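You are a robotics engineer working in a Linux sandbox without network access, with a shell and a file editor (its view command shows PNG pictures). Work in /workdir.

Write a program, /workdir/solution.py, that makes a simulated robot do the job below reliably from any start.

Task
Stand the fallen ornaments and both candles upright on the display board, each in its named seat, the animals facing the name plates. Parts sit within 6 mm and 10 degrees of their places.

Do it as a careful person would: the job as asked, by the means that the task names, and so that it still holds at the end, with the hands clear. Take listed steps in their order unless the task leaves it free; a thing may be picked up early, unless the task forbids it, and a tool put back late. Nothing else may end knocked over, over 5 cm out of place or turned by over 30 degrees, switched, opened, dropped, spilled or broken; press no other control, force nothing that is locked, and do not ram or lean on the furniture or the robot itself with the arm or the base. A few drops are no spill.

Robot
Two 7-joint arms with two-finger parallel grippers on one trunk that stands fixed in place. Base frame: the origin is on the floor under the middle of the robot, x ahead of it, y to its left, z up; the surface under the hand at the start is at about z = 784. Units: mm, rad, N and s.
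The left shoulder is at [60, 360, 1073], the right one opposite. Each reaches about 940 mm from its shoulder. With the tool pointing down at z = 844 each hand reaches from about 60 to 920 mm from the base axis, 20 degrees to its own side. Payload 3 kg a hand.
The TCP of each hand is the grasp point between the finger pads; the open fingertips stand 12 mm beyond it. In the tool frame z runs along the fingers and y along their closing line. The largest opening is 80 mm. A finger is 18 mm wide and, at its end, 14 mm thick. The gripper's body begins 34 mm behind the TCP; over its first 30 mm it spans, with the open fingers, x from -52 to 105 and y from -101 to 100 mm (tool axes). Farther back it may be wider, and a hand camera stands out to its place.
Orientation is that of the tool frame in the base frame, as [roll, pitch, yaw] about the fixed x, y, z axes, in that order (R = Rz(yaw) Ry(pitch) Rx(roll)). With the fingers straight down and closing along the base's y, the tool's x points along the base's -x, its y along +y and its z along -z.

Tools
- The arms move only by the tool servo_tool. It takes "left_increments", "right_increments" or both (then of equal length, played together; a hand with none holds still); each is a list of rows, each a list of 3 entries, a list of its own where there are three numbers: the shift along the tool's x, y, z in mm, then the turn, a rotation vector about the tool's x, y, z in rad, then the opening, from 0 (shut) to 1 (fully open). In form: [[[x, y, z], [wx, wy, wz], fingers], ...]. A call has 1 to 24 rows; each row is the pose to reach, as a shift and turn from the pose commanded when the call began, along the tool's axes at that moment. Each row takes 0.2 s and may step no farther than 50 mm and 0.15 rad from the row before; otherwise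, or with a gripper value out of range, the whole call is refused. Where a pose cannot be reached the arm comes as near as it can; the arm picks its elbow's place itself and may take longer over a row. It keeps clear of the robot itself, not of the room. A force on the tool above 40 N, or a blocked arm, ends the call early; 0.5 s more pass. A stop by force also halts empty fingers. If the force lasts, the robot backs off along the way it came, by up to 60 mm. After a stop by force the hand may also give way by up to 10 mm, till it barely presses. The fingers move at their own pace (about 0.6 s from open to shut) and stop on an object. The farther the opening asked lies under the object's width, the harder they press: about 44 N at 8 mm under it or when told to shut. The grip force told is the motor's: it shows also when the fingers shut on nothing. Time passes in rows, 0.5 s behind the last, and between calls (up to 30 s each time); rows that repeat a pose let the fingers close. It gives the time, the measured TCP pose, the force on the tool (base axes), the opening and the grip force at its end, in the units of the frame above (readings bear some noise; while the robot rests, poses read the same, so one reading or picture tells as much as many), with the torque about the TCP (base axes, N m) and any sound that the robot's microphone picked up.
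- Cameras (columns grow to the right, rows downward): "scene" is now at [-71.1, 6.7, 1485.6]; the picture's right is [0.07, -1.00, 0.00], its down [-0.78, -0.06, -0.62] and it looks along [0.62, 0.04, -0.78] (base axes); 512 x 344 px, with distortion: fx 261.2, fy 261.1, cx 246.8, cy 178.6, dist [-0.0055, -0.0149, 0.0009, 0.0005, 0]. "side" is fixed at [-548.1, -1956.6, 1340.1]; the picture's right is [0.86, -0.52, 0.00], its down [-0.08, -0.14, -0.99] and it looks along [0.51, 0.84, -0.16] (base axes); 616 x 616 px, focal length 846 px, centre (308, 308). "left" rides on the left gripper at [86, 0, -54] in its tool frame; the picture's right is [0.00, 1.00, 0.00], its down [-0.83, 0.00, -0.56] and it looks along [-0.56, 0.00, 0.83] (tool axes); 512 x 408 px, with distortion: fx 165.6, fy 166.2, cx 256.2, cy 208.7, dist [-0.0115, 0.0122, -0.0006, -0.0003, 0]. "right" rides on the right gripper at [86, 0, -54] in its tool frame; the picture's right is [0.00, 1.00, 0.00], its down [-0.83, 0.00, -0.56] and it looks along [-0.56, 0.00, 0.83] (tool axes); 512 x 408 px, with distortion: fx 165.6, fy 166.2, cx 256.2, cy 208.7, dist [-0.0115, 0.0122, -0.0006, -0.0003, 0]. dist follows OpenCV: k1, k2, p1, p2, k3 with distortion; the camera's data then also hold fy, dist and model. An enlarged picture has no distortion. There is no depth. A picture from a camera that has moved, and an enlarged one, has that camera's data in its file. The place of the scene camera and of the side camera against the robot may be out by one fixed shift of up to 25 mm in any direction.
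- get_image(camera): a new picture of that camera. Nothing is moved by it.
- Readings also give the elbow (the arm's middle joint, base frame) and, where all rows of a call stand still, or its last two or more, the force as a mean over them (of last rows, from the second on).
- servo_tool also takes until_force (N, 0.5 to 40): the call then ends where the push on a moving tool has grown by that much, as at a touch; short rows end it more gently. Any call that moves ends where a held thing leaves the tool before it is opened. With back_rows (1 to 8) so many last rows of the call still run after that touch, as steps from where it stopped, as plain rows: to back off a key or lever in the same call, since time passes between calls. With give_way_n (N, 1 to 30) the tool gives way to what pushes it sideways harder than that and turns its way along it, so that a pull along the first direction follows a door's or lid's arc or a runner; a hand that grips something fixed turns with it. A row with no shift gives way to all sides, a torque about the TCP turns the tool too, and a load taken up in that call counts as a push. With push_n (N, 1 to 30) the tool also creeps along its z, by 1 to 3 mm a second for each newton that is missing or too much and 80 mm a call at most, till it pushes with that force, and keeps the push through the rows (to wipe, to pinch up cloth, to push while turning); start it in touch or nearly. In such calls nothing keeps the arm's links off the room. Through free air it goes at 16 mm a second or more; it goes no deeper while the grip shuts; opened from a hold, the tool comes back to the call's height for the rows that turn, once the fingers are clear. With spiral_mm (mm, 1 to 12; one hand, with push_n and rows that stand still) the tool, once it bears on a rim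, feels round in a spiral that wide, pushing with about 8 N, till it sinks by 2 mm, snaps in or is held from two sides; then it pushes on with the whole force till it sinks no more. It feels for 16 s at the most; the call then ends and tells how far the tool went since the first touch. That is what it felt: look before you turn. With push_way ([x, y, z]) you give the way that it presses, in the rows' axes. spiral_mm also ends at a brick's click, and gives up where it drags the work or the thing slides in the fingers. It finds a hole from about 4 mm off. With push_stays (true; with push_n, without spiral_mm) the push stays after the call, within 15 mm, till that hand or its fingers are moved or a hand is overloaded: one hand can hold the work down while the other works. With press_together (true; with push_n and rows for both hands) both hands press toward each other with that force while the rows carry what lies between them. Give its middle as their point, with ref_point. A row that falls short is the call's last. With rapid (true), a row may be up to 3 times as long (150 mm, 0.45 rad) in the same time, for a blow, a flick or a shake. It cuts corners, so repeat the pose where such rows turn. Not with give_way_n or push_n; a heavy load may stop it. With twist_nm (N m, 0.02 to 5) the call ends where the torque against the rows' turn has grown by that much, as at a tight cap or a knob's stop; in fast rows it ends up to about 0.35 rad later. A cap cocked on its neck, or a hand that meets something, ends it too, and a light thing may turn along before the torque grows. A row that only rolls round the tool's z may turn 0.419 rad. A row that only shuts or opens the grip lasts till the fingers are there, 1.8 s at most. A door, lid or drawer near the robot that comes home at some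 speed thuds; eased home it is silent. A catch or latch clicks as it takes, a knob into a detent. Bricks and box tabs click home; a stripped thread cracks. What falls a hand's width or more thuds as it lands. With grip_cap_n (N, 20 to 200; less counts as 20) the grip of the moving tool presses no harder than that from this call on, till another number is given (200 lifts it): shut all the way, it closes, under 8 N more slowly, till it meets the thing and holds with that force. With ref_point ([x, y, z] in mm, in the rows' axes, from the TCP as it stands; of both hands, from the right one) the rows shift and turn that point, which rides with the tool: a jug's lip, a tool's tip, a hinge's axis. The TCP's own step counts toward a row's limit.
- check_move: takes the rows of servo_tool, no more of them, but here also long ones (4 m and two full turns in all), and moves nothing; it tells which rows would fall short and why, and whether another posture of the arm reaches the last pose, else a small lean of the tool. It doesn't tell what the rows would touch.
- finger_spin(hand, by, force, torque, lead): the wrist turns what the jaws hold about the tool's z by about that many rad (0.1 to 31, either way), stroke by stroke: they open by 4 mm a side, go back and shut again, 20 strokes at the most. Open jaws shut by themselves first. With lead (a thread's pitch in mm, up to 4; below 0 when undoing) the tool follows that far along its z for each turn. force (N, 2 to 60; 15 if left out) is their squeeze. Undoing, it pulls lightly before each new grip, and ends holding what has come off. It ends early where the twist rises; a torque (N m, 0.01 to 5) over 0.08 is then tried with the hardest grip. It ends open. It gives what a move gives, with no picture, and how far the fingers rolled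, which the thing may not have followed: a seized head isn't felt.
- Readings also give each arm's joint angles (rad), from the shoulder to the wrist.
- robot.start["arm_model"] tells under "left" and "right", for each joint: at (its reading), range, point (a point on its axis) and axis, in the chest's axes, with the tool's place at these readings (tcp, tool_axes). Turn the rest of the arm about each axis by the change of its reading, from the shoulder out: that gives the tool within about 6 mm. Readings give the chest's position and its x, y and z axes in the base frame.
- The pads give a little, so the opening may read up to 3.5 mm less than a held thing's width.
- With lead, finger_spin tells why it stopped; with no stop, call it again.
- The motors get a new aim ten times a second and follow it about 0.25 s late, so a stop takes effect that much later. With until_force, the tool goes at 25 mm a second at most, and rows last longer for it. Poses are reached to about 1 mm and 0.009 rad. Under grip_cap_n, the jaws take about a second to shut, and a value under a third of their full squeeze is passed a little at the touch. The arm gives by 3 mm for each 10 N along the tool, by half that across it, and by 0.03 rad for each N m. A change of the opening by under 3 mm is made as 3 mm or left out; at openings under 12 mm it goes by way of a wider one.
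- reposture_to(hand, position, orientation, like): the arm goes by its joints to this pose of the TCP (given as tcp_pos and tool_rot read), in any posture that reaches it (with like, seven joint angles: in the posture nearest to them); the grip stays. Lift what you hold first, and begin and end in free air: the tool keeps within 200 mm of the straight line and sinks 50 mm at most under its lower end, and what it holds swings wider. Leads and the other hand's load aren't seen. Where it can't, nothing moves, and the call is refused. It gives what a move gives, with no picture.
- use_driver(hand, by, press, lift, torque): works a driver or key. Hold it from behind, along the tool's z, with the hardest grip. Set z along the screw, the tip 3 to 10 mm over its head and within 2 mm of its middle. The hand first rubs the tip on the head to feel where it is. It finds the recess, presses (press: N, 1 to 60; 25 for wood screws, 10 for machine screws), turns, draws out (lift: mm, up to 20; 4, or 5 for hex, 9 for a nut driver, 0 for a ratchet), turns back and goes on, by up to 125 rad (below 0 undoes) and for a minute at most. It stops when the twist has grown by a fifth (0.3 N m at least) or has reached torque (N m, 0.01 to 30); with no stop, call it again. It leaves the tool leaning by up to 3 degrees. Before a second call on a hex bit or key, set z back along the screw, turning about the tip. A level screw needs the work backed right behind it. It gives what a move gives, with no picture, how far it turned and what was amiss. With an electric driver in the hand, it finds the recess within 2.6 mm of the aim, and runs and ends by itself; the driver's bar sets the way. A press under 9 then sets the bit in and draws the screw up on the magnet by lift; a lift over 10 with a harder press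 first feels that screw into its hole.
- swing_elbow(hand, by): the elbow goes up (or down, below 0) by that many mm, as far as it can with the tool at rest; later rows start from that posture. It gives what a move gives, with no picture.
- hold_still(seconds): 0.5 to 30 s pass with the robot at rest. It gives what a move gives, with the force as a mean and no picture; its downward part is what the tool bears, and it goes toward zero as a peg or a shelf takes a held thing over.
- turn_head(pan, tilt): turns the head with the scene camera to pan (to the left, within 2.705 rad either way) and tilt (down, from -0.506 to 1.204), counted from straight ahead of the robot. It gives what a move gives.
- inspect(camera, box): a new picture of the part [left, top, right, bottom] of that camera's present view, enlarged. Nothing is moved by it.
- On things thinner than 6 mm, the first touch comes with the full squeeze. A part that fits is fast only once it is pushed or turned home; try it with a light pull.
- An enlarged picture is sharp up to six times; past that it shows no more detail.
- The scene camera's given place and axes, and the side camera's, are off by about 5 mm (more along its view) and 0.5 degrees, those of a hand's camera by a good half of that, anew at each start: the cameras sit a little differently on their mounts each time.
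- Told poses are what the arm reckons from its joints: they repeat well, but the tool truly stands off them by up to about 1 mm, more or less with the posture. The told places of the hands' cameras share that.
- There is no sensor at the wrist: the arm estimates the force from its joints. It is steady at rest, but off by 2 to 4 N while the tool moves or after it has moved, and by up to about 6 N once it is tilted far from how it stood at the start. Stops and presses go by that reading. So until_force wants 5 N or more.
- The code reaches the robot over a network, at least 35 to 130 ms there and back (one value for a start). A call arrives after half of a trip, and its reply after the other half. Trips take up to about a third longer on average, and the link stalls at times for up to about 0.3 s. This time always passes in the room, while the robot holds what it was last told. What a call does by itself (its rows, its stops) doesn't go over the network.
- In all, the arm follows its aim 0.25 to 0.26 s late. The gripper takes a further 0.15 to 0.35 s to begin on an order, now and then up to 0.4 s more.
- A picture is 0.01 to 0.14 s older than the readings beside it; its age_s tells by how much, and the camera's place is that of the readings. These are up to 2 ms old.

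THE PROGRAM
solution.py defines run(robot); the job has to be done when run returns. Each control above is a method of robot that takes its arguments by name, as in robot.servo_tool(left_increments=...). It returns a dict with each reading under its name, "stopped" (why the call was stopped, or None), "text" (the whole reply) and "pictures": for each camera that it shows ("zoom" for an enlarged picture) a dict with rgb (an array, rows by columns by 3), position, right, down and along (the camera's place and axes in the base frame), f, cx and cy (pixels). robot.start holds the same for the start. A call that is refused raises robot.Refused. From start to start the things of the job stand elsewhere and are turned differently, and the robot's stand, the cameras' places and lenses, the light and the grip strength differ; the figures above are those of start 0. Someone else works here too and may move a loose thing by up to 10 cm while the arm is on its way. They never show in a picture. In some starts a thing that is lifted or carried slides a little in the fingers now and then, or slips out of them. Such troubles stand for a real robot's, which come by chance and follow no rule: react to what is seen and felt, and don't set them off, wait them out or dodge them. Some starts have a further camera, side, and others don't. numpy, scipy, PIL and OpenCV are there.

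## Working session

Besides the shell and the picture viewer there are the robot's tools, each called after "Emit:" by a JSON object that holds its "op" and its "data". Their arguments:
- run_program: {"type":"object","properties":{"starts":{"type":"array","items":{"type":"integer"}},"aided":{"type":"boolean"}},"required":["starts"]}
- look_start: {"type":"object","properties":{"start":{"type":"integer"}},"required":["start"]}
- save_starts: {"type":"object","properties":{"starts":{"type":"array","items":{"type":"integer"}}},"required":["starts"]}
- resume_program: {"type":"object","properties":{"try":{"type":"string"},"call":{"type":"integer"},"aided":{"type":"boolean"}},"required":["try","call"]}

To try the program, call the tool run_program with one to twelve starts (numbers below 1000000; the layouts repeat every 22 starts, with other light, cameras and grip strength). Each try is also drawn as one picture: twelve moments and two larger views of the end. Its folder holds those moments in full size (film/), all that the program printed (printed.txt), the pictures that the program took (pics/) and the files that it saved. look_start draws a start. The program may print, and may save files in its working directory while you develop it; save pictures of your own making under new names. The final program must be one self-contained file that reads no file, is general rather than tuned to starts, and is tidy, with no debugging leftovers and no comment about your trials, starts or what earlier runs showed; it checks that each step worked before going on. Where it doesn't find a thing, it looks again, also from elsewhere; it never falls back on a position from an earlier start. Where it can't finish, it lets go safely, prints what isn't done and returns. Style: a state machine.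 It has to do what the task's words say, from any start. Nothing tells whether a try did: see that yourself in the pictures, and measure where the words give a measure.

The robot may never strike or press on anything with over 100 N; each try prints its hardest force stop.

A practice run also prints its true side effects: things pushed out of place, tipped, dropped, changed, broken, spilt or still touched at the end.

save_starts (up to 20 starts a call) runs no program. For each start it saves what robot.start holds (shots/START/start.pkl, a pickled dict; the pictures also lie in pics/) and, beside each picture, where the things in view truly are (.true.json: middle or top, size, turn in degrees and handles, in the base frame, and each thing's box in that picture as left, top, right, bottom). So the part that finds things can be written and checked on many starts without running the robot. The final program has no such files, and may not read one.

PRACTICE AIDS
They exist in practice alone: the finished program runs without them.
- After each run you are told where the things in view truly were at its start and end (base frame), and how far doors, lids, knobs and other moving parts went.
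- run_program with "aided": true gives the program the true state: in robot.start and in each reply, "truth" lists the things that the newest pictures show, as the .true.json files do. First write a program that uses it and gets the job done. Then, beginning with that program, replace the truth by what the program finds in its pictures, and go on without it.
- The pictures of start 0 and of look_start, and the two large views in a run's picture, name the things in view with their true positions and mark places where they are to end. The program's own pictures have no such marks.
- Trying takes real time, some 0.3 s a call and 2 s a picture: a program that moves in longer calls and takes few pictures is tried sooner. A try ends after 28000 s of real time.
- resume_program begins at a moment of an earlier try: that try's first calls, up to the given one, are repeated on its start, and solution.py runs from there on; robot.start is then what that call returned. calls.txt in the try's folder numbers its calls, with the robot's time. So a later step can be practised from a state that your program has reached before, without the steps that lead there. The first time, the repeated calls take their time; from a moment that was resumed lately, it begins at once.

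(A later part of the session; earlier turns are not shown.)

```bash
cd /workdir && cat src/50_camera.py src/52_board.py src/54_finder.py src/60_cell.py
```

```text
# ------------------------------------------------------------------- cameras

# A tone is (brightness against the picture's median, redness, blueness), all logarithmic: mean and spread.
TABLE_TONE = np.array([0, 0.01, -0.11])
COLOURS = {
    "ochre": ((-0.3, 0.27, -0.75), (0.5, 0.08, 0.18)), "brown": ((-0.9, 0.43, -0.45), (0.4, 0.09, 0.13)),
    "gold": ((-0.1, 0.25, -0.68), (0.6, 0.12, 0.22)), "orange": ((-0.1, 0.76, -0.85), (0.5, 0.17, 0.2)),
    "green": ((-0.3, -0.42, -0.23), (0.45, 0.09, 0.09)), "slate": ((-0.35, -0.09, 0.05), (0.4, 0.045, 0.05)),
    "black": ((-1.3, -0.02, -0.02), (0.3, 0.07, 0.07)), "white": ((0.4, -0.04, -0.01), (0.45, 0.035, 0.04)),
    "grey": ((-0.4, -0.05, -0.01), (0.4, 0.035, 0.04)), "leaf": ((-0.7, -0.35, -0.6), (0.6, 0.2, 0.3)),
    "pale": ((0.5, 0.01, -0.1), (0.4, 0.06, 0.12))}
OUTWARD_MIXES = {"gold": (0, -1, 2), "pale": (0, 1, -2)}
SURROUNDINGS = (
    ((0, 0.01, -0.1), (0.45, 0.035, 0.045)),      # table and tray
    ((-0.2, 0.22, -0.18), (0.4, 0.08, 0.07)),     # wood
    ((-0.4, -0.2, -0.12), (0.4, 0.06, 0.05)),     # felt
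    ((0.5, 0.08, -0.32), (0.4, 0.05, 0.08)),      # name plates
    ((0, 0, -0.2), (1.5, 0.8, 0.8)))              # anything else


def camera_frame(picture):
    axes = np.array([picture["right"], picture["down"], picture["along"]]).T
    return pose(Rotation.from_matrix(axes).as_matrix(), picture["position"])


class View:
    """An undistorted picture, with the parts of the robot that stood in its way."""

    def __init__(self, camera, picture, boxes, balls):
        self.camera, self.boxes, self.balls = camera, Boxes(boxes), balls
        self.told = camera_frame(picture)
        self.focal, self.middle = picture["f"], np.array([picture["cx"], picture["cy"]]) - 0.5
        self.size = np.array(picture["rgb"].shape[1::-1])
        red, green, blue = np.log(cv2.GaussianBlur(picture["rgb"].astype(np.float32), (0, 0), 0.8) + 10).transpose(2, 0, 1)
        self.tones = np.dstack([(red + green + blue) / 3, red - green, blue - green])
        self.tints = {}

    def tint(self, colour):
        """The chance that each pixel shows this colour and not the surroundings."""
        def likelihood(mean, spread):
            return np.exp(-0.5 * (((tones - mean) / spread) ** 2).sum(2)) / np.prod(spread)

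        if colour not in self.tints:
            tones = cv2.resize(self.tones, None, fx=0.5, fy=0.5, interpolation=cv2.INTER_AREA) - self.camera.cast
            tones[..., 0] -= np.median(tones[..., 0])
            tones = np.maximum(tones, (-1.4, -0.7, -0.9))
            own = likelihood(*COLOURS[colour])
            chance = own / (own + sum(likelihood(*other) for other in SURROUNDINGS))
            self.tints[colour] = cv2.resize(chance.astype(np.float32), tuple(self.size))
        return self.tints[colour]

    @property
    def frame(self):
        return self.told @ self.camera.error

    @property
    def eye(self):
        return self.frame[:3, 3]

    @property
    def distance(self):
        """About how far off the table is in the middle of the picture."""
        return (self.eye[2] - TABLE_HEIGHT - 20) / max(-self.frame[2, 2], 0.4)

    def pixels(self, points):
        seen = apply(inverse(self.frame), points.reshape(-1, 3))
        pixels = seen[:, :2] / np.maximum(seen[:, 2:], 1e-3) * self.focal + self.middle
        return pixels.reshape(points.shape[:-1] + (2,))

    def inside(self, points):
        pixels = self.pixels(points)
        return ((pixels > 1) & (pixels < self.size - 2)).all(-1)

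    def sample(self, image, points):
        """The image's values at a grid of points (rows, columns, 3)."""
        pixels = np.clip(self.pixels(points), -9, 9999).astype(np.float32)
        return cv2.remap(image, pixels[..., 0], pixels[..., 1], cv2.INTER_LINEAR, borderMode=cv2.BORDER_REPLICATE)

    def sees(self, points, screens=()):
        """Which points are in the picture and hidden neither by the robot nor by the given balls."""
        flat, eye = points.reshape(-1, 3), self.eye
        hidden = screened(eye, flat, np.vstack([self.balls, *screens])) | self.boxes.cut(eye, flat, 1.5)
        return (self.inside(flat) & ~hidden).reshape(points.shape[:-1])

    def edges(self, points, normals, reach, mixes):
        """How far along each normal the nearest clear edge lies, and how clear it is (0 to 1).

        Only a rise of a point's mix of the tones counts; where the mix is all zero, any change does.
        """
        pixel = np.linalg.norm(points - self.eye, axis=1).mean() / self.focal
        step = max(0.2, pixel / 2)
        count = math.ceil(reach / step) + 4
        offsets = np.arange(-count, count + 1) * step
        rays = points[:, None] + normals[:, None] * offsets[:, None]
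        slopes = ndimage.gaussian_filter1d(self.sample(self.tones, rays), 2, axis=1, order=1) * 5
        strength = np.where(mixes.any(1)[:, None], np.maximum(np.einsum("nsk,nk->ns", slopes, mixes), 0),
                            np.linalg.norm(slopes * (1, 2.5, 2), axis=2))
        best = (strength * np.exp(-0.5 * (offsets / reach) ** 2))[:, 4:-4].argmax(1) + 4
        before, peak, after = (strength[np.arange(len(points)), best + k] for k in (-1, 0, 1))
        found = offsets[best] + step * np.clip(0.5 * (before - after) / np.minimum(before - 2 * peak + after, -1e-9), -1, 1)
        usable = self.inside(rays[:, [0, -1]]).all(1) & (np.abs(found) < reach)
        return found, np.minimum(peak / 0.15, 1) * usable


class Camera:
    """The head's camera or a hand's, with the error of its mount as far as that is known."""

    def __init__(self, cell, name):
        self.cell, self.name, self.hand = cell, name, cell.hands.get(name)
        self.error, self.cast = np.eye(4), np.zeros(3)
        self.adopt(cell.robot.start["pictures"][name])

    def adopt(self, picture):
        self.mount = inverse(self.hand.tool) @ camera_frame(picture) if self.hand else camera_frame(picture)
        self.focal, self.middle = picture["f"], np.array([picture["cx"], picture["cy"]])
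        self.size = np.array(picture["rgb"].shape[1::-1])

    @property
    def frame(self):
        return (self.hand.tool @ self.mount if self.hand else self.mount) @ self.error

    def look(self, balls=None):
        """An enlarged picture of the given balls, or the whole picture."""
        low, high = np.zeros(2), self.size
        if balls is not None:
            balls = move_balls(inverse(self.frame), np.array(balls, float).reshape(-1, 4))
            rim = (balls[:, None, :3] + balls[:, None, 3:] * np.vstack([np.eye(3), -np.eye(3)])).reshape(-1, 3)
            pixels = np.clip(rim[:, :2] / np.maximum(rim[:, 2:], 5) * self.focal + self.middle, 0, self.size)
            half = self.size * max(1 / 12, (np.ptp(pixels, axis=0) / self.size).max() / 2)
            middle = np.clip((pixels.min(0) + pixels.max(0)) / 2, half, self.size - half)
            low, high = middle - half, middle + half
        reply = self.cell.call("inspect", camera=self.name, box=[int(round(edge)) for edge in (*low, *high)])
        boxes, balls = [], []
        for hand in self.cell.hands.values():
            gripper = Gripper.at(hand.width)
            boxes += (gripper.in_view if hand is self.hand else gripper.boxes).moved(hand.tool)
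            balls += hand.solid(gripper=False)[1]
        return View(self, reply["pictures"]["zoom"], boxes, np.vstack(balls))


def sensitivity(frame, points, normals):
    """How far each point moves along its normal for a small twist in the given frame."""
    normals = normals @ frame[:3, :3]
    return np.hstack([normals, np.cross(apply(inverse(frame), points), normals)])


def robust(offsets, clearness, reach, worth):
    """Weights for the edges of one picture, which together count as so many independent ones."""
    weights = clearness / (1 + (offsets / (0.35 * reach)) ** 2)
    return np.sqrt(weights * min(1.0, worth / max(weights.sum(), 1e-9)))


# --------------------------------------------------------- finding the board

WOOD_RISES, LIGHT_FALLS = np.array([0, 2.0, 0]), np.array([-0.6, 0, 0])


def border(centre, half, is_round=False):
    """Points on the border of a rectangle or circle of the board, with their outward normals."""
    if is_round:
        angles = np.arange(40) * math.pi / 20
        normals = np.column_stack([np.cos(angles), np.sin(angles), 0 * angles])
        return centre + normals * half[0], normals
    sides = [(normal, along * t) for normal, along in ((X, Y), (-X, Y), (Y, X), (-Y, X)) for t in np.linspace(-0.75, 0.75, 10)]
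    normals, spread = np.array(sides).transpose(1, 0, 2)
    return centre + (normals + spread) * (*half, 0), normals


def board_edges(board, eye, seats=SEATS):
    """Borders of the name plates and of the felt that shows in the seats: points, normals and kinds of edge."""
    points, normals, kinds = [], [], []
    for seat in seats:
        rim, outward = border(seat.centre, seat.half, seat.round)
        wall_shows = ((apply(inverse(board), eye) - rim) * outward).sum(1) < 0
        plate, around = border(np.array([PLATE_X, seat.centre[1], PLATE_Z]), PLATE_HALF)
        points += [rim - np.outer(wall_shows, Z * FELT_DEPTH), plate]
        normals += [outward, around]
        kinds += [WOOD_RISES] * len(rim) + [LIGHT_FALLS] * len(plate)
    points, normals = apply(board, np.vstack(points)), np.vstack(normals) @ board[:3, :3].T
    return points, unit(np.cross(np.cross(Z, normals), eye - points)), np.array(kinds)


def match_board(view, near, reach, yaws, cell_size):
    """The board's frame where its drawing fits the picture best, and the correlation there."""
    def grid(half):
        x, y = np.meshgrid(*[np.arange(-n, n + 1) * cell_size for n in (half // cell_size)], indexing="ij")
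        return np.dstack([x, y, 0 * x])

    drawn = grid(BOARD_HALF + 14)
    drawing = np.zeros(drawn.shape[:2] + (2,), np.float32)
    drawing[(np.abs(drawn[..., :2]) < BOARD_HALF).all(2)] = (0.4, 0.2)
    for seat in SEATS:
        offset = (drawn - seat.centre)[..., :2] / seat.half
        drawing[np.linalg.norm(offset, 2 if seat.round else np.inf, axis=2) < 1] = (-0.2, 0)
        drawing[(np.abs(drawn[..., :2] - (PLATE_X, seat.centre[1])) < PLATE_HALF).all(2)] = (0.1, 0.35)
    ground, best = grid(BOARD_HALF + 14 + reach), (-1, None)
    for yaw in yaws:
        frame = near @ pose(turn(Z, yaw))
        points = apply(frame, ground.reshape(-1, 3)).reshape(ground.shape)
        seen = view.inside(points).astype(np.float32)
        tones = view.sample(view.tones, points)
        tones = np.dstack([tones[..., 1], -tones[..., 2] - 0.1]) * seen[..., None]
        product, energy, drawn_energy = (cv2.matchTemplate(a, b, cv2.TM_CCORR) for a, b in (
            (tones, drawing), ((tones ** 2).sum(2), np.ones_like(drawing[..., 0])), (seen, (drawing ** 2).sum(2))))
        scores = product / np.sqrt(np.abs(energy * drawn_energy) + 0.01 * (drawing ** 2).sum() ** 2)
        row, column = np.unravel_index(scores.argmax(), scores.shape)
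        if scores.max() > best[0]:
            best = scores.max(), frame @ pose(None, ground[row, column] - drawn[0, 0])
    return best[1], best[0]


def calibrate(board, views, board_play, camera_play, screens=()):
    """Fits the board's frame and the cameras' errors to the edges in all views.

    A play says how far (mm, then rad) each is expected to be off. Returns the board and the share of edges met.
    """
    cameras = list(dict.fromkeys(view.camera for view in views))
    before = [camera.error for camera in cameras]
    plays = np.concatenate([board_play] + [camera_play] * len(cameras) + [(0.6,) * 3 + (0.0003,) * 3] * len(views))
    first, change = board, np.zeros(len(plays))
    for reach in (8, 5, 3, 2, 2, 1.5):
        rows, wanted, met = [np.diag(1 / plays)], [-change / plays], []
        for number, view in enumerate(views):
            points, normals, kinds = board_edges(board, view.eye)
            seen = view.sees(points, screens)
            if seen.sum() < 20:
                continue
            points, normals = points[seen], normals[seen]
            offsets, clearness = view.edges(points, normals, reach, kinds[seen])
            row = np.zeros((len(points), len(plays)))
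            row[:, :6] = sensitivity(board, points, normals)
            own = 6 * (1 + len(cameras) + number)
            for column in (6 + 6 * cameras.index(view.camera), own):
                row[:, column:column + 6] = -sensitivity(view.frame, points, normals)
            offsets -= row[:, own:own + 6] @ change[own:own + 6]
            weights = robust(offsets, clearness, reach, 80) / 0.3
            rows.append(row * weights[:, None])
            wanted.append(offsets * weights)
            met.append((clearness > 0.5) & (np.abs(offsets) < 1))
        change += np.linalg.lstsq(np.vstack(rows), np.concatenate(wanted), rcond=None)[0]
        board = first @ twist(change[:6])
        for camera, error, part in zip(cameras, before, change[6:].reshape(-1, 6)):
            camera.error = error @ twist(part)
    return board, np.concatenate(met).mean() if met else 0.0


# -------------------------------------------------------- finding the things

LYING_PLAY = np.array([30, 30, 2.5, 0.1, 0.1, 0.5])
STANDING_PLAY = np.array([30, 30, 2.0, 0.004, 0.004, 0.5])
NEAR_SEARCH, WIDE_SEARCH = (6, 4, 3, 2, 1.5, 1.2), (12, 9, 6, 4, 3, 2, 1.5, 1.2)
HELD_PLAY = np.array([3, 0.6, 3, 0.05, 0.15, 0.03])


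def fit(shape, guess, views, play, axes=np.eye(3), screens=(), reaches=NEAR_SEARCH):
    """Moves a thing from the guess until its outline lies on the edges in the views.

    The play says how far it may be off along and about the given axes (mm, then rad). Each view may be
    shifted a little too, the head's more than a hand's.
    """
    plays = np.concatenate([play] + [[0.5 if view.camera.hand else 2.5] * 3 for view in views])
    pivot, frame, change = pose(axes, apply(guess, shape.centre)), guess, np.zeros(len(plays))
    for reach in reaches:
        rows, wanted = [np.diag(1 / plays)], [-change / plays]
        for number, view in enumerate(views):
            own = slice(6 + 3 * number, 9 + 3 * number)
            points, normals, mixes = visible_outline(shape, shifted(frame, change[own]), view, screens)
            if len(points) > 10:
                offsets, clearness = view.edges(points, normals, reach, mixes)
                weights = robust(offsets, clearness, reach, 40) / (0.1 + np.linalg.norm(points[0] - view.eye) / 700)
                row = np.zeros((len(points), len(plays)))
                row[:, :6], row[:, own] = sensitivity(shifted(pivot, axes @ change[:3] + change[own]), points, normals), normals
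                rows.append(row * weights[:, None])
                wanted.append(offsets * weights)
        change += np.linalg.lstsq(np.vstack(rows), np.concatenate(wanted), rcond=None)[0]
        frame = pivot @ twist(change[:6]) @ inverse(pivot) @ guess
    return frame


def is_upright(frame):
    return frame[2, 2] > math.cos(12 * DEG)


def levelled(frame):
    """The nearest pose that stands exactly upright."""
    return tool_pose(frame[:3, 3], Z, frame[:3, 1])


def fit_resting(shape, guess, views, screens, reaches=NEAR_SEARCH):
    guess, play = (levelled(guess), STANDING_PLAY) if is_upright(guess) else (guess, LYING_PLAY)
    return fit(shape, guess, views, play, screens=screens, reaches=reaches)


def visible_outline(shape, frame, view, screens):
    if np.linalg.norm(apply(frame, shape.centre) - view.eye) < shape.radius + 5:
        return np.zeros((3, 0, 3))
    points, normals, parts = shape.outline(frame, view.eye)
    leaves = move_balls(frame, shape.foliage)
    seen = view.sees(points, [*screens, leaves])
    mixes = np.array([OUTWARD_MIXES.get(colour, (0, 0, 0)) for colour in [colour for colour, _ in shape.parts] + ["pale"]])
    return points[seen], normals[seen], mixes[parts[seen]]


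def agreement(shape, frame, view, screens=()):
    """How well the picture bears out a pose, from 0 to 1: by edges on the outline and by colour within it."""
    points, normals, mixes = visible_outline(shape, frame, view, screens)
    if len(points) < 25:
        return 0.0
    slack = max(0.8, np.linalg.norm(points[0] - view.eye) / view.focal)
    offsets, clearness = view.edges(points, normals, 3 * slack, mixes)
    on_edges = np.mean(np.minimum(1, 1.5 * clearness) * np.exp(-0.5 * (offsets / slack) ** 2))
    return float((0.65 * on_edges + 0.35 * colour_match(shape, frame, view, screens, on_edges)) * min(1, len(points) / 70))


def colour_match(shape, frame, view, screens, otherwise):
    """How well the shape's sign colour fills the parts that should have it, and keeps to them."""
    centre, cell_size = apply(frame, shape.centre), shape.radius / 25
    if shape.leafy:
        leaves = apply(frame, shape.foliage[:, :3])
        leaves = leaves[view.sees(leaves)]
        return min(1, 1.5 * view.sample(view.tint(shape.sign), leaves[None]).mean()) if len(leaves) else otherwise
    sight, distance = looking(view.eye, centre), np.linalg.norm(centre - view.eye)
    drawing = sketch(shape, inverse(sight) @ frame, distance / cell_size, 35)
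    plane = picture_plane(sight, distance, cell_size, 35)
    seen = view.sees(plane, screens) & ndimage.binary_dilation(drawing, iterations=6)
    own = np.isin(drawing, [number + 1 for number, (colour, _) in enumerate(shape.parts) if colour == shape.sign]) & seen
    if own.sum() < 30:
        return otherwise
    tint = view.sample(view.tint(shape.sign), plane)
    return math.sqrt(min(1, 1.6 * tint[own].mean())) * (tint[own].sum() + 1) / (tint[seen].sum() + 1)


def picture_plane(sight, distance, cell_size, half):
    """A square grid of points across a sight line."""
    steps = np.arange(-half, half + 1) * cell_size
    plane = np.dstack([*np.meshgrid(steps, steps), np.full((len(steps),) * 2, distance)])
    return apply(sight, plane.reshape(-1, 3)).reshape(plane.shape)


def spots(view, shape):
    """Sight lines to the places where the picture has the shape's sign colour, the strongest first."""
    size = 0.3 * view.focal * (150 if shape.leafy else shape.least_width) / view.distance
    chance = cv2.GaussianBlur(cv2.resize(view.tint(shape.sign), None, fx=0.25, fy=0.25, interpolation=cv2.INTER_AREA), (0, 0), size / 4)
    peaks = np.argwhere((chance == ndimage.maximum_filter(chance, int(size) + 3)) & (chance > 0.15))
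    peaks = peaks[np.argsort(-chance[tuple(peaks.T)])]
    rays = np.column_stack([(peaks[:, ::-1] * 4 + 1.5 - view.middle) / view.focal, np.ones(len(peaks))])
    return unit(rays) @ view.frame[:3, :3].T


def slopes_doubled(image, full):
    """Edge directions with doubled angles, so that their sense does not count; edges of 'full' strength give 1."""
    across, down = (cv2.Sobel(image, cv2.CV_32F, *way).reshape(image.shape[:2] + (-1,)) / 8 for way in ((1, 0), (0, 1)))
    doubled = np.dstack([(across ** 2 - down ** 2).sum(2), (2 * across * down).sum(2)])
    return doubled / (np.linalg.norm(doubled, axis=2, keepdims=True) + full ** 2)


def sketch(shape, local, scale, half):
    """Draws the thing as seen along z: for each pixel, the number of the part that shows (0 for none)."""
    corners = shape.silhouettes(local, 16)[0]
    pieces = [(one[:, 2].mean(), number + 1, one) for number, one in enumerate(corners)]
    pieces += [(0, len(corners) + 2, rim) for rim in shape.disc_rims(local, np.zeros(3))]
    circle = np.array([(math.cos(angle), math.sin(angle), 0) for angle in np.arange(10) * math.pi / 5])
    pieces += [(ball[2], len(corners) + 1, ball[:3] + circle * ball[3]) for ball in move_balls(local, shape.foliage)]
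    drawing = np.zeros((2 * half + 1,) * 2, np.uint8)
    for _, number, one in sorted(pieces, key=lambda piece: -piece[0]):
        pixels = one[:, :2] / np.maximum(one[:, 2:], 5) * scale + half
        cv2.fillConvexPoly(drawing, (pixels * 8).astype(np.int32), number, shift=3)
    return drawing


def guesses(view, shape, ray, ground, screens, count=6):
    """The resting poses about a sight line whose sketches match the picture best."""
    def on_ray(frame, ray):
        sign = apply(frame, shape.sign_centre)
        return shifted(frame, view.eye + ray * (sign[2] - view.eye[2]) / ray[2] - sign)

    leafy = shape.leafy
    cell_size, slack = (4.0, 20) if leafy else (2.0, 13)
    half = int((np.linalg.norm(shape.balls[:, :3] - shape.sign_centre, axis=1) + shape.balls[:, 3]).max() / cell_size) + 5
    sight, distance = looking(view.eye, view.eye + ray), (ground + (90 if leafy else 20) - view.eye[2]) / ray[2]
    plane = picture_plane(sight, distance, cell_size, half + slack)
    seen = view.sees(plane, screens).astype(np.float32)
    blur = max(0.5, 0.4 * cell_size * view.focal / distance)
    colours = [colour for colour, _ in shape.parts] + [shape.sign] + ["pale"] * bool(shape.discs)
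    tints = {colour: view.sample(cv2.GaussianBlur(view.tint(colour), (0, 0), blur), plane) for colour in set(colours)}
    gains = {colour: (tint - 0.35) * seen * (1 if colour == shape.sign else 0.4) for colour, tint in tints.items()}
    tones = view.sample(cv2.GaussianBlur(view.tones, (0, 0), blur), plane) * np.float32((1, 2.5, 2))
    slopes = slopes_doubled(tones, 0.06) * seen[..., None]
    numbers = {colour: np.array([False] + [one == colour for one in colours], np.float32) for colour in gains}
    found = []
    for rest in shape.rests:
        for yaw in range(0, 360 // (shape.folds if abs(rest[2, 2]) > 0.99 and not leafy else 1), 10):
            frame = on_ray(shape.resting(turn(Z, yaw) @ rest, Z * ground), ray)
            drawing = sketch(shape, inverse(sight) @ frame, distance / cell_size, half)
            body = ((drawing > 0) & (drawing != len(shape.parts) + 1)).astype(np.float32)
            contour = slopes_doubled(cv2.GaussianBlur(body, (0, 0), 0.9), 0.15)
            scores = cv2.matchTemplate(slopes, contour, cv2.TM_CCORR) * (6 if leafy else 1)
            for colour, gain in gains.items():
                scores += cv2.matchTemplate(gain, numbers[colour][drawing], cv2.TM_CCORR)
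            row, column = np.unravel_index(scores.argmax(), scores.shape)
            found.append((scores.max(), on_ray(frame, plane[row + half, column + half] - view.eye)))
    chosen = []
    for _, frame in sorted(found, key=lambda one: -one[0]):
        if len(chosen) < count and all(np.greater(difference(frame, other, shape.centre), (8, 14)).any() for other in chosen):
            chosen.append(frame)
    return chosen


# ------------------------------------------------------- what the robot knows

class Thing:
    """One thing of the job. Its pose is None while it is held or has not been found."""

    def __init__(self, name):
        self.name, self.shape = name, SHAPES[name]
        self.pose = None
        self.rest = None
        self.seat = None
        self.picks = 0
        self.setbacks = 0

    @property
    def balls(self):
        return move_balls(self.pose, self.shape.balls)

    @property
    def centre(self):
        return apply(self.pose, self.shape.centre)


class Cell:
    """The robot with its latest readings, and the places of everything round it."""

    def __init__(self, robot):
        self.robot, self.readings = robot, dict(robot.start)
        self.hands = {name: Hand(self, name) for name in HANDS}
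        self.cameras = {name: Camera(self, name) for name in HANDS + ("scene",)}
        self.things = [Thing(name) for name in ORDER]
        self.freshener = None
        self.board = None

    def call(self, control, **arguments):
        try:
            reply = getattr(self.robot, control)(**arguments)
        except self.robot.Refused as refusal:
            raise Trouble(f"{control} was refused: {refusal}") from None
        self.readings.update(reply)
        return reply

    def on_board(self, point):
        return (np.abs(apply(inverse(self.board), point)[:2]) < BOARD_HALF).all()

    def on_table(self, point):
        place = apply(inverse(self.board), point)[:2]
        return any((place > low).all() and (place < high).all() for low, high in TABLE_TOP)

    def ground(self, point):
        """About the height of what a thing at this place lies on."""
        return self.board[2, 3] - (2 if self.on_board(point) else BOARD_THICKNESS - 2)

    def placed(self, without=None):
        return [thing for thing in self.things if thing.pose is not None and thing is not without]

    def free_seats(self, thing):
        taken = [other.seat for other in self.things if other is not thing]
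        return [seat for seat in SEATS if seat.name == thing.name and seat not in taken]

    def screens(self, without=None):
        """The balls of everything that stands on the table."""
        freshener = [] if self.freshener is None else [move_balls(self.freshener, FRESHENER)]
        return [thing.balls for thing in self.placed(without)] + freshener

    def obstacles(self, hand=None, without=None, parked=False, more=()):
        """The room and the placed things, and for a given hand the other arm, as it stands or parked."""
        boxes = [(self.board, low, high) for low, high in FURNITURE] + [(np.eye(4), *ROBOT_STAND), *more]
        balls = [one + (0, 0, 0, 2) for one in self.screens(without)]
        if self.freshener is None:
            boxes.append((self.board, *BEHIND_BOARD))
        if hand:
            other_boxes, other_balls = hand.other.solid(hand.other.home if parked else None)
            boxes, balls = boxes + other_boxes, balls + other_balls
        return Obstacles(boxes, balls)
```

```bash
cd /workdir && cat src/62_reach.py src/64_survey.py src/66_search.py src/70_plans.py
```

```text
# ------------------------------------------------------------------ reaching

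class Reach:
    """A hand's way to a pose: through free air to the entry, and straight on from there."""

    def __init__(self, hand, way, joints, cost, number):
        self.hand, self.entry, self.goal = hand, way[0], way[-1]
        self.joints, self.cost, self.number = joints, cost, number

    def enter(self):
        self.hand.travel(self.joints[0], self.entry)


def crowding(gaps, least, ample):
    """What it costs to pass this close to something; under the least gap it cannot be done."""
    return np.where(gaps < least, np.inf, 2 * (np.maximum(0, ample - gaps) / (ample - least)) ** 2)


def reaches(hand, ways, costs, obstacles, limit=192):
    """Yields those of the ways (n, k, 4, 4) that the arm can follow, roughly the cheapest first."""
    order, waiting = np.argsort(costs)[:min(limit, np.isfinite(costs).sum())], []
    while len(order):
        batch, order = order[:24], order[24:]
        joints, effort = hand.arm.postures(ways[batch, -1])
        links = hand.arm.outline(joints.reshape(-1, 7))[1]
        effort += crowding(obstacles.ball_gap(links), 10, 45).reshape(effort.shape)
        effort += costs[batch, None] + 0.06 * np.abs(joints - hand.joints).sum(2)
        for number, postures, efforts in zip(batch, joints, effort):
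            waiting += [(efforts[k], number, postures[k]) for k in np.argsort(efforts)[:min(3, np.isfinite(efforts).sum())]]
        waiting.sort(key=lambda one: one[0])
        while waiting and (not len(order) or waiting[0][0] < costs[order[0]] + 1):
            cost, number, posture = waiting.pop(0)
            path = hand.arm.follow(posture, ways[number])
            if path is None:
                continue
            tools, links = hand.arm.outline(path)
            own = ball_gaps(move_balls(tools, np.vstack([Gripper.at(OPENING).points, WRIST_BALLS])), hand.arm.column)
            if obstacles.ball_gap(links).min() > 8 and own.min() > 20:
                waiting = [one for one in waiting if one[1] != number]
                yield Reach(hand, ways[number], path, cost, number)


def viewpoints(hand, target, attitudes, distances):
    """Tool poses from which the hand's camera looks at the target; an attitude is (yaw, lean)."""
    mount = hand.cell.cameras[hand.name].mount
    tools = [hanging((0, 0, 0), yaw, lean) for yaw, lean in attitudes]
    return np.array([shifted(tool, target - apply(tool @ mount, Z * distance)) for distance in distances for tool in tools])


def plan_look(hand, points, distance, earlier=(), subject=None):
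    """A reach for a clear view of the points, from another side than the earlier eyes had."""
    cell, target = hand.cell, points.mean(0)
    attitudes = list(itertools.product(range(0, 360, 30), (0, 20, -20, 40)))
    tools = viewpoints(hand, target, attitudes, (distance, distance + 60, distance + 130))
    eyes = apply(tools, cell.cameras[hand.name].mount[:3, 3])
    leaves = [move_balls(subject.pose, subject.shape.foliage)] if subject else []
    obstacles, screens = cell.obstacles(hand, parked=True), np.vstack([hand.arm.column, *cell.screens(subject), *leaves])
    costs = crowding(obstacles.hand_gap(tools, hand.width), 20, 45) + np.linalg.norm(eyes - target, axis=1) / 120
    costs += [6 * screened(eye, points, screens).mean() for eye in eyes]
    costs += np.maximum(0, 0.7 - unit(eyes - target)[:, 2]) * 4
    for eye in earlier:
        apart = np.arccos(np.clip(unit(eyes - target) @ unit(eye - target), -1, 1)) / DEG
        costs += np.maximum(0, 50 - apart) / 12
    return next(reaches(hand, tools[:, None], costs, obstacles), None)


# ---------------------------------------------------- looking round the table

BOARD_PLAY = (30, 30, 3, 0.0002, 0.0002, 0.05)
FIXED = (0.01,) * 3 + (0.00001,) * 3


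def spot_board(cell):
    """Finds the board roughly with the head's camera. If that fails, the head turns and the hands draw back."""
    scene, (pan, tilt) = cell.cameras["scene"], cell.readings["head pan, tilt"]
    for draw_back in (False, True):
        for hand in cell.hands.values() if draw_back else ():
            hand.line(shifted(hand.tool, (min(0, 300 - hand.tool[0, 3]), 0, max(0, 1080 - hand.tool[2, 3]))), touch=TOUCH_N)
        for aside in (0, 0.35, -0.35):
            if abs(cell.readings["head pan, tilt"][0] - pan - aside) > 0.05:
                cell.call("turn_head", pan=pan + aside, tilt=tilt)
                scene.adopt(cell.call("get_image", camera="scene")["pictures"]["scene"])
            near = pose(None, (550, 0, TABLE_HEIGHT + BOARD_THICKNESS))
            board, score = match_board(scene.look(), near, 300, range(-24, 25, 3), 5)
            if score > 0.6:
                return board
    raise Trouble("the display board is not to be seen")


def board_balls(board, ys, radius):
    return move_balls(board, np.array([(0, y, 0, radius) for y in ys], float))


def measure_cast(view, board):
    """The camera's colour cast, from the bare table in front of the board."""
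    points = apply(board, [(x, y, -BOARD_THICKNESS) for x in range(-150, -80, 10) for y in range(-330, 331, 15)])
    points = points[view.sees(points)]
    if len(points) > 15:
        view.camera.cast[1:] = np.clip(np.median(view.sample(view.tones, points[None])[0], 0) - TABLE_TONE, -0.12, 0.12)[1:]


def board_views(hand):
    """Pictures of the board from several sides, taken with the hand's camera."""
    cell, views = hand.cell, []
    side = math.copysign(110, hand.arm.shoulder[1])
    for yaw, lean in ((0, 0), (0, 25), (80, 0), (170, -15), (-80, 0)):
        attitudes = [(yaw + more, lean) for more in (0, 15, -15)]
        tools = np.vstack([viewpoints(hand, apply(cell.board, (x, side, 0)), attitudes, (230, 270, 320)) for x in (-10, -70)])
        obstacles = cell.obstacles(hand)
        costs = crowding(obstacles.hand_gap(tools, hand.width), 25, 45) + np.arange(len(tools)) / 10
        reach = next(reaches(hand, tools[:, None], costs, obstacles), None)
        if reach:
            reach.enter()
            views.append(cell.cameras[hand.name].look(board_balls(cell.board, (side - 130, side + 130), 100)))
            if len(views) == 1:
                board, score = match_board(views[0], cell.board, 60, range(-4, 5), 3)
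                cell.board = board if score > 0.5 else cell.board
                measure_cast(views[0], cell.board)
    return views


def align_cameras(cell):
    """Finds the board exactly, and by it the errors in the mounts of all three cameras."""
    scene = cell.cameras["scene"]
    cell.board = spot_board(cell)
    views = []
    for hand in cell.hands.values():
        hand.other.park()
        views += board_views(hand)
        hand.park()
    cell.board, met = calibrate(cell.board, views, BOARD_PLAY, (4, 4, 4, 0.007, 0.007, 0.007), cell.screens())
    if met < 0.6:
        raise Trouble("the hands' cameras do not make out the board")
    whole = scene.look(board_balls(cell.board, (-300, 300), 130))
    seen, _ = match_board(whole, cell.board, 70, range(-3, 4), 3)
    scene.error = inverse(scene.mount) @ shifted(scene.frame, (cell.board - seen)[:3, 3])
    views = [scene.look(board_balls(cell.board, (y,), 100)) for y in (-220, 0, 220)]
    calibrate(cell.board, views, FIXED, (15, 15, 15, 0.009, 0.009, 0.009), cell.screens())
    measure_cast(whole, cell.board)


GOOD, SURE = 0.7, 0.5
SEARCH_ORDER = ("flowers", "tiger", "spray", "candle", "lion", "panda", "rhino")


def zoom_on(camera, shape, frame, margin=25):
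    if shape.leafy and camera.hand:
        return camera.look([(*apply(frame, Z * 50), 100)])
    return camera.look([(*apply(frame, shape.centre), shape.radius + margin)])


def overview(cell):
    corners = [(x, y, 30, 150) for x in (-220, 300) for y in (-330, 330)] + [(345, 0, 150, 80)]
    return cell.cameras["scene"].look(move_balls(cell.board, np.array(corners, float)))


def spot_freshener(cell, view):
    """Finds the air freshener, a tall pale can behind the board that the hands must keep clear of."""
    probes = [((0, 27 * side, z), (0, 49 * side, z), 0.1) for side in (1, -1) for z in range(15, 200, 20)]
    probes += [((-12, y, z), (-out, y, 0), 0.08) for y in (-12, 0, 12) for z, out in ((6, 20), (14, 28))]
    probes += [((26, y, 208), (56, y, 212), 0.17) for y in (-12, 0, 12)]
    inner, outer, weights = (np.array(column, float) for column in zip(*probes))
    places = apply(cell.board, [(x, y, -BOARD_THICKNESS) for x in range(100, 386, 5) for y in range(-330, 351, 5)])
    ahead = unit((places - view.eye) * (1, 1, 0))
    axes = np.stack([ahead, np.cross(Z, ahead), np.broadcast_to(Z, ahead.shape)], 1)
    inner, outer, paleness = places[:, None] + inner @ axes, places[:, None] + outer @ axes, view.tones @ np.float32((1, -2, 3))
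    scores = (np.clip(view.sample(paleness, inner) - view.sample(paleness, outer), -0.4, 0.4) * view.inside(outer)) @ weights
    for thing in cell.placed():
        scores[cdist(places, apply(thing.pose, thing.shape.spheres[:, :3])).min(1) < 35] = 0
    best = (scores > scores.max() - 0.08) & (np.linalg.norm(places - places[scores.argmax()], axis=1) < 40)
    if scores.max() > 0.8:
        cell.freshener = pose(cell.board[:3, :3], places[best].mean(0))


def sightings(cell, thing, view):
    """Places on the table where the picture has the thing's colour and no other thing is known."""
    shape, places = thing.shape, []
    others = np.vstack([(0, 0, -1e4, 0)] + [move_balls(other.pose, other.shape.balls[other.shape.balls[:, 3] < 17])
                                            for other in cell.placed(thing)])
    height = cell.board[2, 3] + (80 if shape.leafy else 5)
    for ray in spots(view, shape):
        place = view.eye + ray * (height - view.eye[2]) / min(ray[2], -0.05)
        if cell.on_table(place + shape.leafy * 60 * unit(cell.board[:3, 3] - place)) and view.sees(place[None], [others])[0]:
            places.append(place)
    return places


def identify(cell, thing, view, place):
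    """How the thing would best lie about this place to explain the picture: (agreement, pose)."""
    shape, screens, found = thing.shape, cell.screens(thing), [(0.0, None)]
    place = next((seen for seen in sightings(cell, thing, view) if np.linalg.norm(seen - place) < shape.radius + 10), place)
    for guess in guesses(view, shape, unit(place - view.eye), cell.ground(place), screens):
        guess = shifted(guess, Z * (cell.ground(apply(guess, shape.centre)) - cell.ground(place)))
        for reaches in (NEAR_SEARCH, WIDE_SEARCH):
            frame = fit_resting(shape, guess, [view], screens, reaches)
            if all(np.linalg.norm(apply(frame, shape.centre) - other.centre) > 28 for other in cell.placed(thing)):
                found.append((agreement(shape, frame, view, screens), frame))
    return max(found, key=lambda one: one[0])


def search(cell, thing, view):
    """Looks for the thing in a wide picture, and more closely wherever that has its colour."""
    found = [(SURE, None)]
    for place in sightings(cell, thing, view)[:4]:
        close = view.camera.look([(*place, thing.shape.radius + 45)])
        found.append(identify(cell, thing, close, place))
        if found[-1][0] > GOOD:
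            break
    thing.pose = max(found, key=lambda one: one[0])[1]


def confirm(cell, thing, view):
    """Checks that the thing is still where it was. If it has been moved, its pose is renewed or dropped."""
    shape, screens = thing.shape, cell.screens(thing)
    for closely in (False, True):
        view = zoom_on(view.camera, shape, thing.pose) if closely else view
        frame = fit_resting(shape, thing.pose, [view], screens)
        score, (distance, angle) = agreement(shape, frame, view, screens), difference(frame, thing.pose, shape.centre)
        if score > SURE and distance < 9 and angle < 12:
            return
    if view.sees(shape.outline(thing.pose, view.eye)[0], screens).mean() > 0.45:
        thing.pose, thing.seat = frame if score > GOOD else None, None


def sweep(cell, missing):
    """Looks for things that the head does not see from above each part of the table."""
    for x, y in itertools.product((-170, 60, 260), (-240, 0, 240)):
        hand = cell.hands["left" if y > 0 else "right"]
        if any(thing.pose is None for thing in missing):
            hand.other.park()
            reach = plan_look(hand, apply(cell.board, [(x, y, 0)]), 330)
            if reach:
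                reach.enter()
                view = cell.cameras[hand.name].look([(*apply(cell.board, (x, y, 0)), 220)])
                for thing in missing:
                    if thing.pose is None:
                        search(cell, thing, view)


def survey(cell):
    """Brings the places of all things up to date, with both hands out of the way."""
    for hand in cell.hands.values():
        hand.park()
    view = overview(cell)
    for thing in cell.placed():
        confirm(cell, thing, view)
    for thing in sorted(cell.things, key=lambda thing: SEARCH_ORDER.index(thing.name)):
        if thing.pose is None:
            search(cell, thing, view)
    spot_freshener(cell, view)


def locate(cell, thing, views):
    """Fits a thing that rests somewhere to the views, the newest first; that one has to bear it out."""
    shape, screens = thing.shape, cell.screens(thing)
    frames = [fit_resting(shape, thing.pose, views[:1], screens, reaches) for reaches in (NEAR_SEARCH, WIDE_SEARCH)]
    found = [(agreement(shape, frame, views[0], screens), frame) for frame in frames]
    if max(score for score, _ in found) < GOOD and not shape.leafy:
        score, frame = identify(cell, thing, views[0], thing.centre)
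        found.append((score - 0.08, frame))
    score, frame = max(found, key=lambda one: one[0])
    if score < SURE:
        raise Trouble(f"the {thing.name} is not where it was")
    current = views[:1] + [view for view in views[1:] if np.less(difference(
        frame, fit_resting(shape, frame, [view], screens), shape.centre), (5 if view.camera.hand else 10, 10)).all()]
    thing.pose = fit_resting(shape, frame, current, screens)


def examine(cell, thing):
    """Takes a close look at the thing with a hand's camera. Returns the views that it was fitted to."""
    shape = thing.shape
    views = [zoom_on(cell.cameras["scene"], shape, thing.pose)]
    points = apply(thing.pose, shape.spheres[::1 + len(shape.spheres) // 12, :3])
    for hand in sorted(cell.hands.values(), key=lambda hand: np.linalg.norm(hand.arm.shoulder - thing.centre)):
        reach = plan_look(hand, points, 200, [views[0].eye], thing)
        if reach:
            hand.other.park()
            reach.enter()
            views.insert(0, zoom_on(cell.cameras[hand.name], shape, thing.pose, 40))
            break
    locate(cell, thing, views)
    return views


# ------------------------------------------------------------------ planning

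APPROACH, HOVER = 70.0, 45.0
SEAT_LEAN = 41
STANDING_HEADROOM = 6.0
PURPOSES = {"seat": 0.0, "stand": 3.0, "pass": 3.5, "lay": 14.0}
MEETING_PLACES = ((370, 0, 900), (370, 0, 960))


def approaches(tools):
    return np.stack([backed(tools, distance) for distance in (APPROACH, 40, 15, 0)], 1)


def descents(tools):
    return np.stack([shifted(tools, Z * height) for height in (HOVER, 20, 0)], 1)


def clearance(obstacles, tools, opening):
    """The least clearance of the hand over each row of tool poses (n, k, 4, 4)."""
    flat = tools.reshape(-1, 4, 4)
    gaps = [obstacles.hand_gap(flat[first:first + 200], opening) for first in range(0, len(flat), 200)]
    return np.concatenate(gaps).reshape(tools.shape[:2]).min(1)


def seats_directly(shape, grasp):
    return shape.leafy or grasp.lean <= SEAT_LEAN


def plan_lowering(hand, thing, grasp, places, costs, room):
    """A reach that sets the held thing down at one of the places, with this much room round it."""
    cell, tools = hand.cell, places @ grasp.tool
    obstacles, ways = cell.obstacles(hand, thing, parked=True), descents(tools)
    others = np.vstack([(0, 0, -1e4, 0), *cell.screens(thing)])
    costs = costs + crowding(clearance(obstacles, np.concatenate([ways, approaches(tools)], 1), grasp.opening), 2, 10)
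    costs += crowding(obstacles.hand_gap(ways[:, 0], grasp.opening), 5, 25) / 2
    for number in np.flatnonzero(np.isfinite(costs)):
        balls = move_balls(places[number], thing.shape.balls)
        costs[number] += crowding(ball_gaps(balls[None], others)[0], room, 2 * room + 10)
        costs[number] += crowding(obstacles.ball_gap(balls[None] + (0, 0, HOVER, 0))[0], 3, 10)
    return next(reaches(hand, ways, costs, obstacles, 48), None)


def plan_seating(hand, thing, grasp):
    """A reach that sets the held thing into a free seat of its name; the reach's seat says which."""
    cell = hand.cell
    seats, places = zip(*[(seat, place) for seat in cell.free_seats(thing) for place in seat.poses(cell.board)])
    costs = np.array([grasp.lean / 30 + 0.002 * seat.centre[1] * -np.sign(hand.arm.shoulder[1]) for seat in seats])
    reach = plan_lowering(hand, thing, grasp, np.array(places), costs, 2)
    if reach:
        reach.seat, reach.place = seats[reach.number], places[reach.number]
    return reach


def plan_putting(hand, thing, grasp, rotation):
    """A reach that puts the held thing on the free table before the board, tilted as by the rotation."""
    cell, shape = hand.cell, thing.shape
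    wanted = 240 if shape.leafy else np.clip(cell.free_seats(thing)[0].centre[1], -120, 120)
    sites = list(itertools.product((-150, -200), range(-240, 241, 80), range(0, 360, 30)))
    places = np.array([cell.board @ shape.resting(turn(Z, yaw) @ rotation, (x, y, -BOARD_THICKNESS)) for x, y, yaw in sites])
    costs = np.array([abs(y - wanted) / 300 + (-150 - x) / 150 for x, y, _ in sites])
    reach = plan_lowering(hand, thing, grasp, places, costs, 35)
    if reach:
        reach.seat, reach.place = None, places[reach.number]
    return reach


def mutual_gaps(one, other, relative, fine=False):
    """Gaps between two grippers, for poses (n, 4, 4) of the other in the frame of the one."""
    def gaps(gripper, frames, of):
        return gripper.boxes.distance(apply(frames, (of.fine_points if fine else of.points)[:, :3])).min(1)

    return np.minimum(gaps(one, relative, other), gaps(other, inverse(relative), one))


def passing_gap(given, taken, relative):
    """The least gap between the grippers while the taker comes in and the giver draws back."""
    coming = np.array([backed(relative, distance) for distance in (0, 12, 30, 60)])
    going = np.array([shifted(relative, Z * distance) for distance in (0, 12, 30, 60)])
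    return min(mutual_gaps(Gripper.at(given.width), Gripper.at(taken.opening), coming, True).min(),
               mutual_gaps(Gripper.at(given.opening), Gripper.at(taken.width), going, True).min())


@functools.cache
def takings(shape):
    """The grasps by which a second hand may take a thing over, as tool poses in its frame."""
    options = [(grasp, variant @ grasp.tool) for grasp in shape.grasps if seats_directly(shape, grasp)
               for variant in shape.variants(np.eye(4))]
    return [grasp for grasp, _ in options], np.array([tool for _, tool in options])


@functools.cache
def partners(shape, grasp):
    """The best grasps for taking the thing from a hand that holds it like this, with what they cost."""
    grasps, tools = takings(shape)
    relative, own = inverse(grasp.tool) @ tools, np.array([other.cost + other.lean / 30 for other in grasps])
    narrowest = Gripper.at(min(other.opening for other in grasps))
    least, found = own + crowding(mutual_gaps(Gripper.at(grasp.width), narrowest, relative), 2.5, 10), []
    for number in np.argsort(least)[:min(60, np.isfinite(least).sum())]:
        if len(found) > 1 and least[number] > found[1][0]:
            break
        other = grasps[number]
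        cost = own[number] + crowding(passing_gap(grasp, other, relative[number]), 2.5, 10)
        if np.isfinite(cost):
            found = sorted(found + [(float(cost), Grasp(tools[number], other.width, other.cost))], key=lambda one: one[0])
    return found


def meeting_poses(giver, grasp, other):
    """Poses of a thing between the hands, such that each hand comes from its own side and from above."""
    ahead, side = grasp.tool[:3, 2], np.sign(giver.arm.shoulder[1])
    own = tool_pose((grasp.tool[:3, 3] + other.tool[:3, 3]) / 2, ahead + other.tool[:3, 2], other.tool[:3, 2] - ahead)
    attitudes = list(itertools.product((0, 30, -30, 60, -60), (0, 30, 60), (0, 25, -25)))
    frames = [pose(turn(Z, yaw) @ turn(Y, -pitch) @ turn(X, roll)) @ tool_pose((0, 0, 0), -Z, Y * side) @ inverse(own)
              for yaw, pitch, roll in attitudes]
    costs = [np.abs(attitude) @ (0.004, 0.002, 0.004) + place[2] / 100 for place in MEETING_PLACES for attitude in attitudes]
    return np.array([shifted(frame, place) for place in MEETING_PLACES for frame in frames]), np.array(costs) - min(costs)


def plan_pass(giver, thing, grasp):
    """The giver's reach to a meeting of the hands; with it come the taker's reach and grasp."""
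    cell, taker, obstacles = giver.cell, giver.other, giver.cell.obstacles(without=thing)
    for _, other in partners(thing.shape, grasp)[:3]:
        if not plan_seating(taker, thing, other):
            continue
        frames, costs = meeting_poses(giver, grasp, other)
        giving, taking = approaches(frames @ grasp.tool), approaches(frames @ other.tool)
        costs += crowding(np.minimum(clearance(obstacles, giving, grasp.opening), clearance(obstacles, taking, other.opening)), 15, 35)
        costs += sum(hand.arm.postures(ways[:, -1])[1].min(1) for hand, ways in ((giver, giving), (taker, taking))) * 0.7
        for gives in itertools.islice(reaches(giver, giving, costs, obstacles, 24), 6):
            arm = giver.solid(gives.joints[-1], gripper=False)[1]
            way, arms = taking[[gives.number]], Obstacles(obstacles.boxes.boxes, [obstacles.balls, *arm])
            takes = next(reaches(taker, way, crowding(clearance(arms, way, other.opening), 8, 20), arms), None)
            if takes and Obstacles([(np.eye(4), *ROBOT_STAND)], taker.solid(takes.joints[-1], gripper=False)[1]).hand_gap(
                    giving[gives.number], grasp.opening).min() > 8:
                gives.takes, gives.grasp = takes, other
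                gives.cost = (gives.cost + takes.cost) / 2
                return gives
    return None


def plan_onward(hand, thing, grasp, purpose):
    if purpose == "seat":
        return plan_seating(hand, thing, grasp)
    if purpose == "pass":
        return plan_pass(hand, thing, grasp)
    return plan_putting(hand, thing, grasp, np.eye(3) if purpose == "stand" else thing.rest)


def purpose_cost(shape, grasp, purpose):
    """How ill a grasp suits a purpose: to seat the thing, stand it up, pass it to the other hand or lay it aside."""
    if purpose == "seat":
        return grasp.lean / 30 if seats_directly(shape, grasp) else np.inf
    if purpose == "stand":
        return float(crowding(grasp.headroom, STANDING_HEADROOM, 16))
    if purpose == "pass":
        return partners(shape, grasp)[0][0] if not shape.leafy and partners(shape, grasp) else np.inf
    return 0.0


def pick_obstacles(cell, thing):
    """What a hand must keep clear of to grip the thing, the ground that it lies on included."""
    ground = pose(None, (*thing.centre[:2], min(thing.shape.lowest(thing.pose), cell.ground(thing.centre) + 3)))
    return cell.obstacles(without=thing, more=[(ground, (-70, -70, -9), (70, 70, 0))])


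def pick_options(cell, thing):
    """The grasps that there is room for: each with the thing's pose that it belongs to, its way in and its cost."""
    shape, obstacles, options = thing.shape, pick_obstacles(cell, thing), []
    frames, floor = shape.variants(thing.pose), thing.shape.lowest(thing.pose)
    for grasp in shape.grasps:
        tools = frames @ grasp.tool
        lowest = apply(tools, Gripper.at(grasp.opening).points[:, :3])[..., 2].min(1)
        options += [(grasp, frames[k], tools[k]) for k in np.flatnonzero((lowest > floor + 1) & (tools[:, 2, 2] < 0.15))]
    if not options:
        return [], [], None, np.zeros(0)
    grasps, frames, tools = zip(*options)
    ways, openings = approaches(np.array(tools)), np.array([grasp.opening for grasp in grasps])
    costs, everything = np.array([grasp.cost for grasp in grasps]), cell.obstacles()
    for opening in set(openings):
        same = openings == opening
        passed = np.concatenate([ways[same], shifted(ways[same, -1:], Z * 30)], 1)
        costs[same] += crowding(clearance(obstacles, passed, opening), 1.5, 9)
        costs[same] += crowding(clearance(everything, ways[same, :1], opening), 4, 25) / 2
    return grasps, frames, ways, costs


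def plan_pick(cell, thing, purposes):
    """The best reach to grip the thing for one of the purposes; with it come its grasp and purpose."""
    grasps, frames, ways, costs = pick_options(cell, thing)
    best = None
    for purpose in purposes if np.isfinite(costs).any() else ():
        bound = min(best.cost - PURPOSES[purpose] if best else np.inf, np.sort(costs)[:24][-1] if purpose == "pass" else np.inf)
        totals = np.array([cost + PURPOSES[purpose] + purpose_cost(thing.shape, grasp, purpose) if cost <= bound and cost < np.inf
                           else np.inf for grasp, cost in zip(grasps, costs)])
        for hand in cell.hands.values():
            tried = set()
            for reach in reaches(hand, ways, totals, cell.obstacles(hand, parked=True)):
                grasp = grasps[reach.number]
                if len(tried) > 8 or (best and reach.cost > best.cost):
                    break
                onward = None if grasp in tried else plan_onward(hand, thing, grasp, purpose)
                tried.add(grasp)
                if onward:
                    reach.cost += onward.cost / 2
                    reach.grasp, reach.place, reach.purpose = grasp, frames[reach.number], purpose
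                    best = reach if best is None or reach.cost < best.cost else best
                    break
    return best
```

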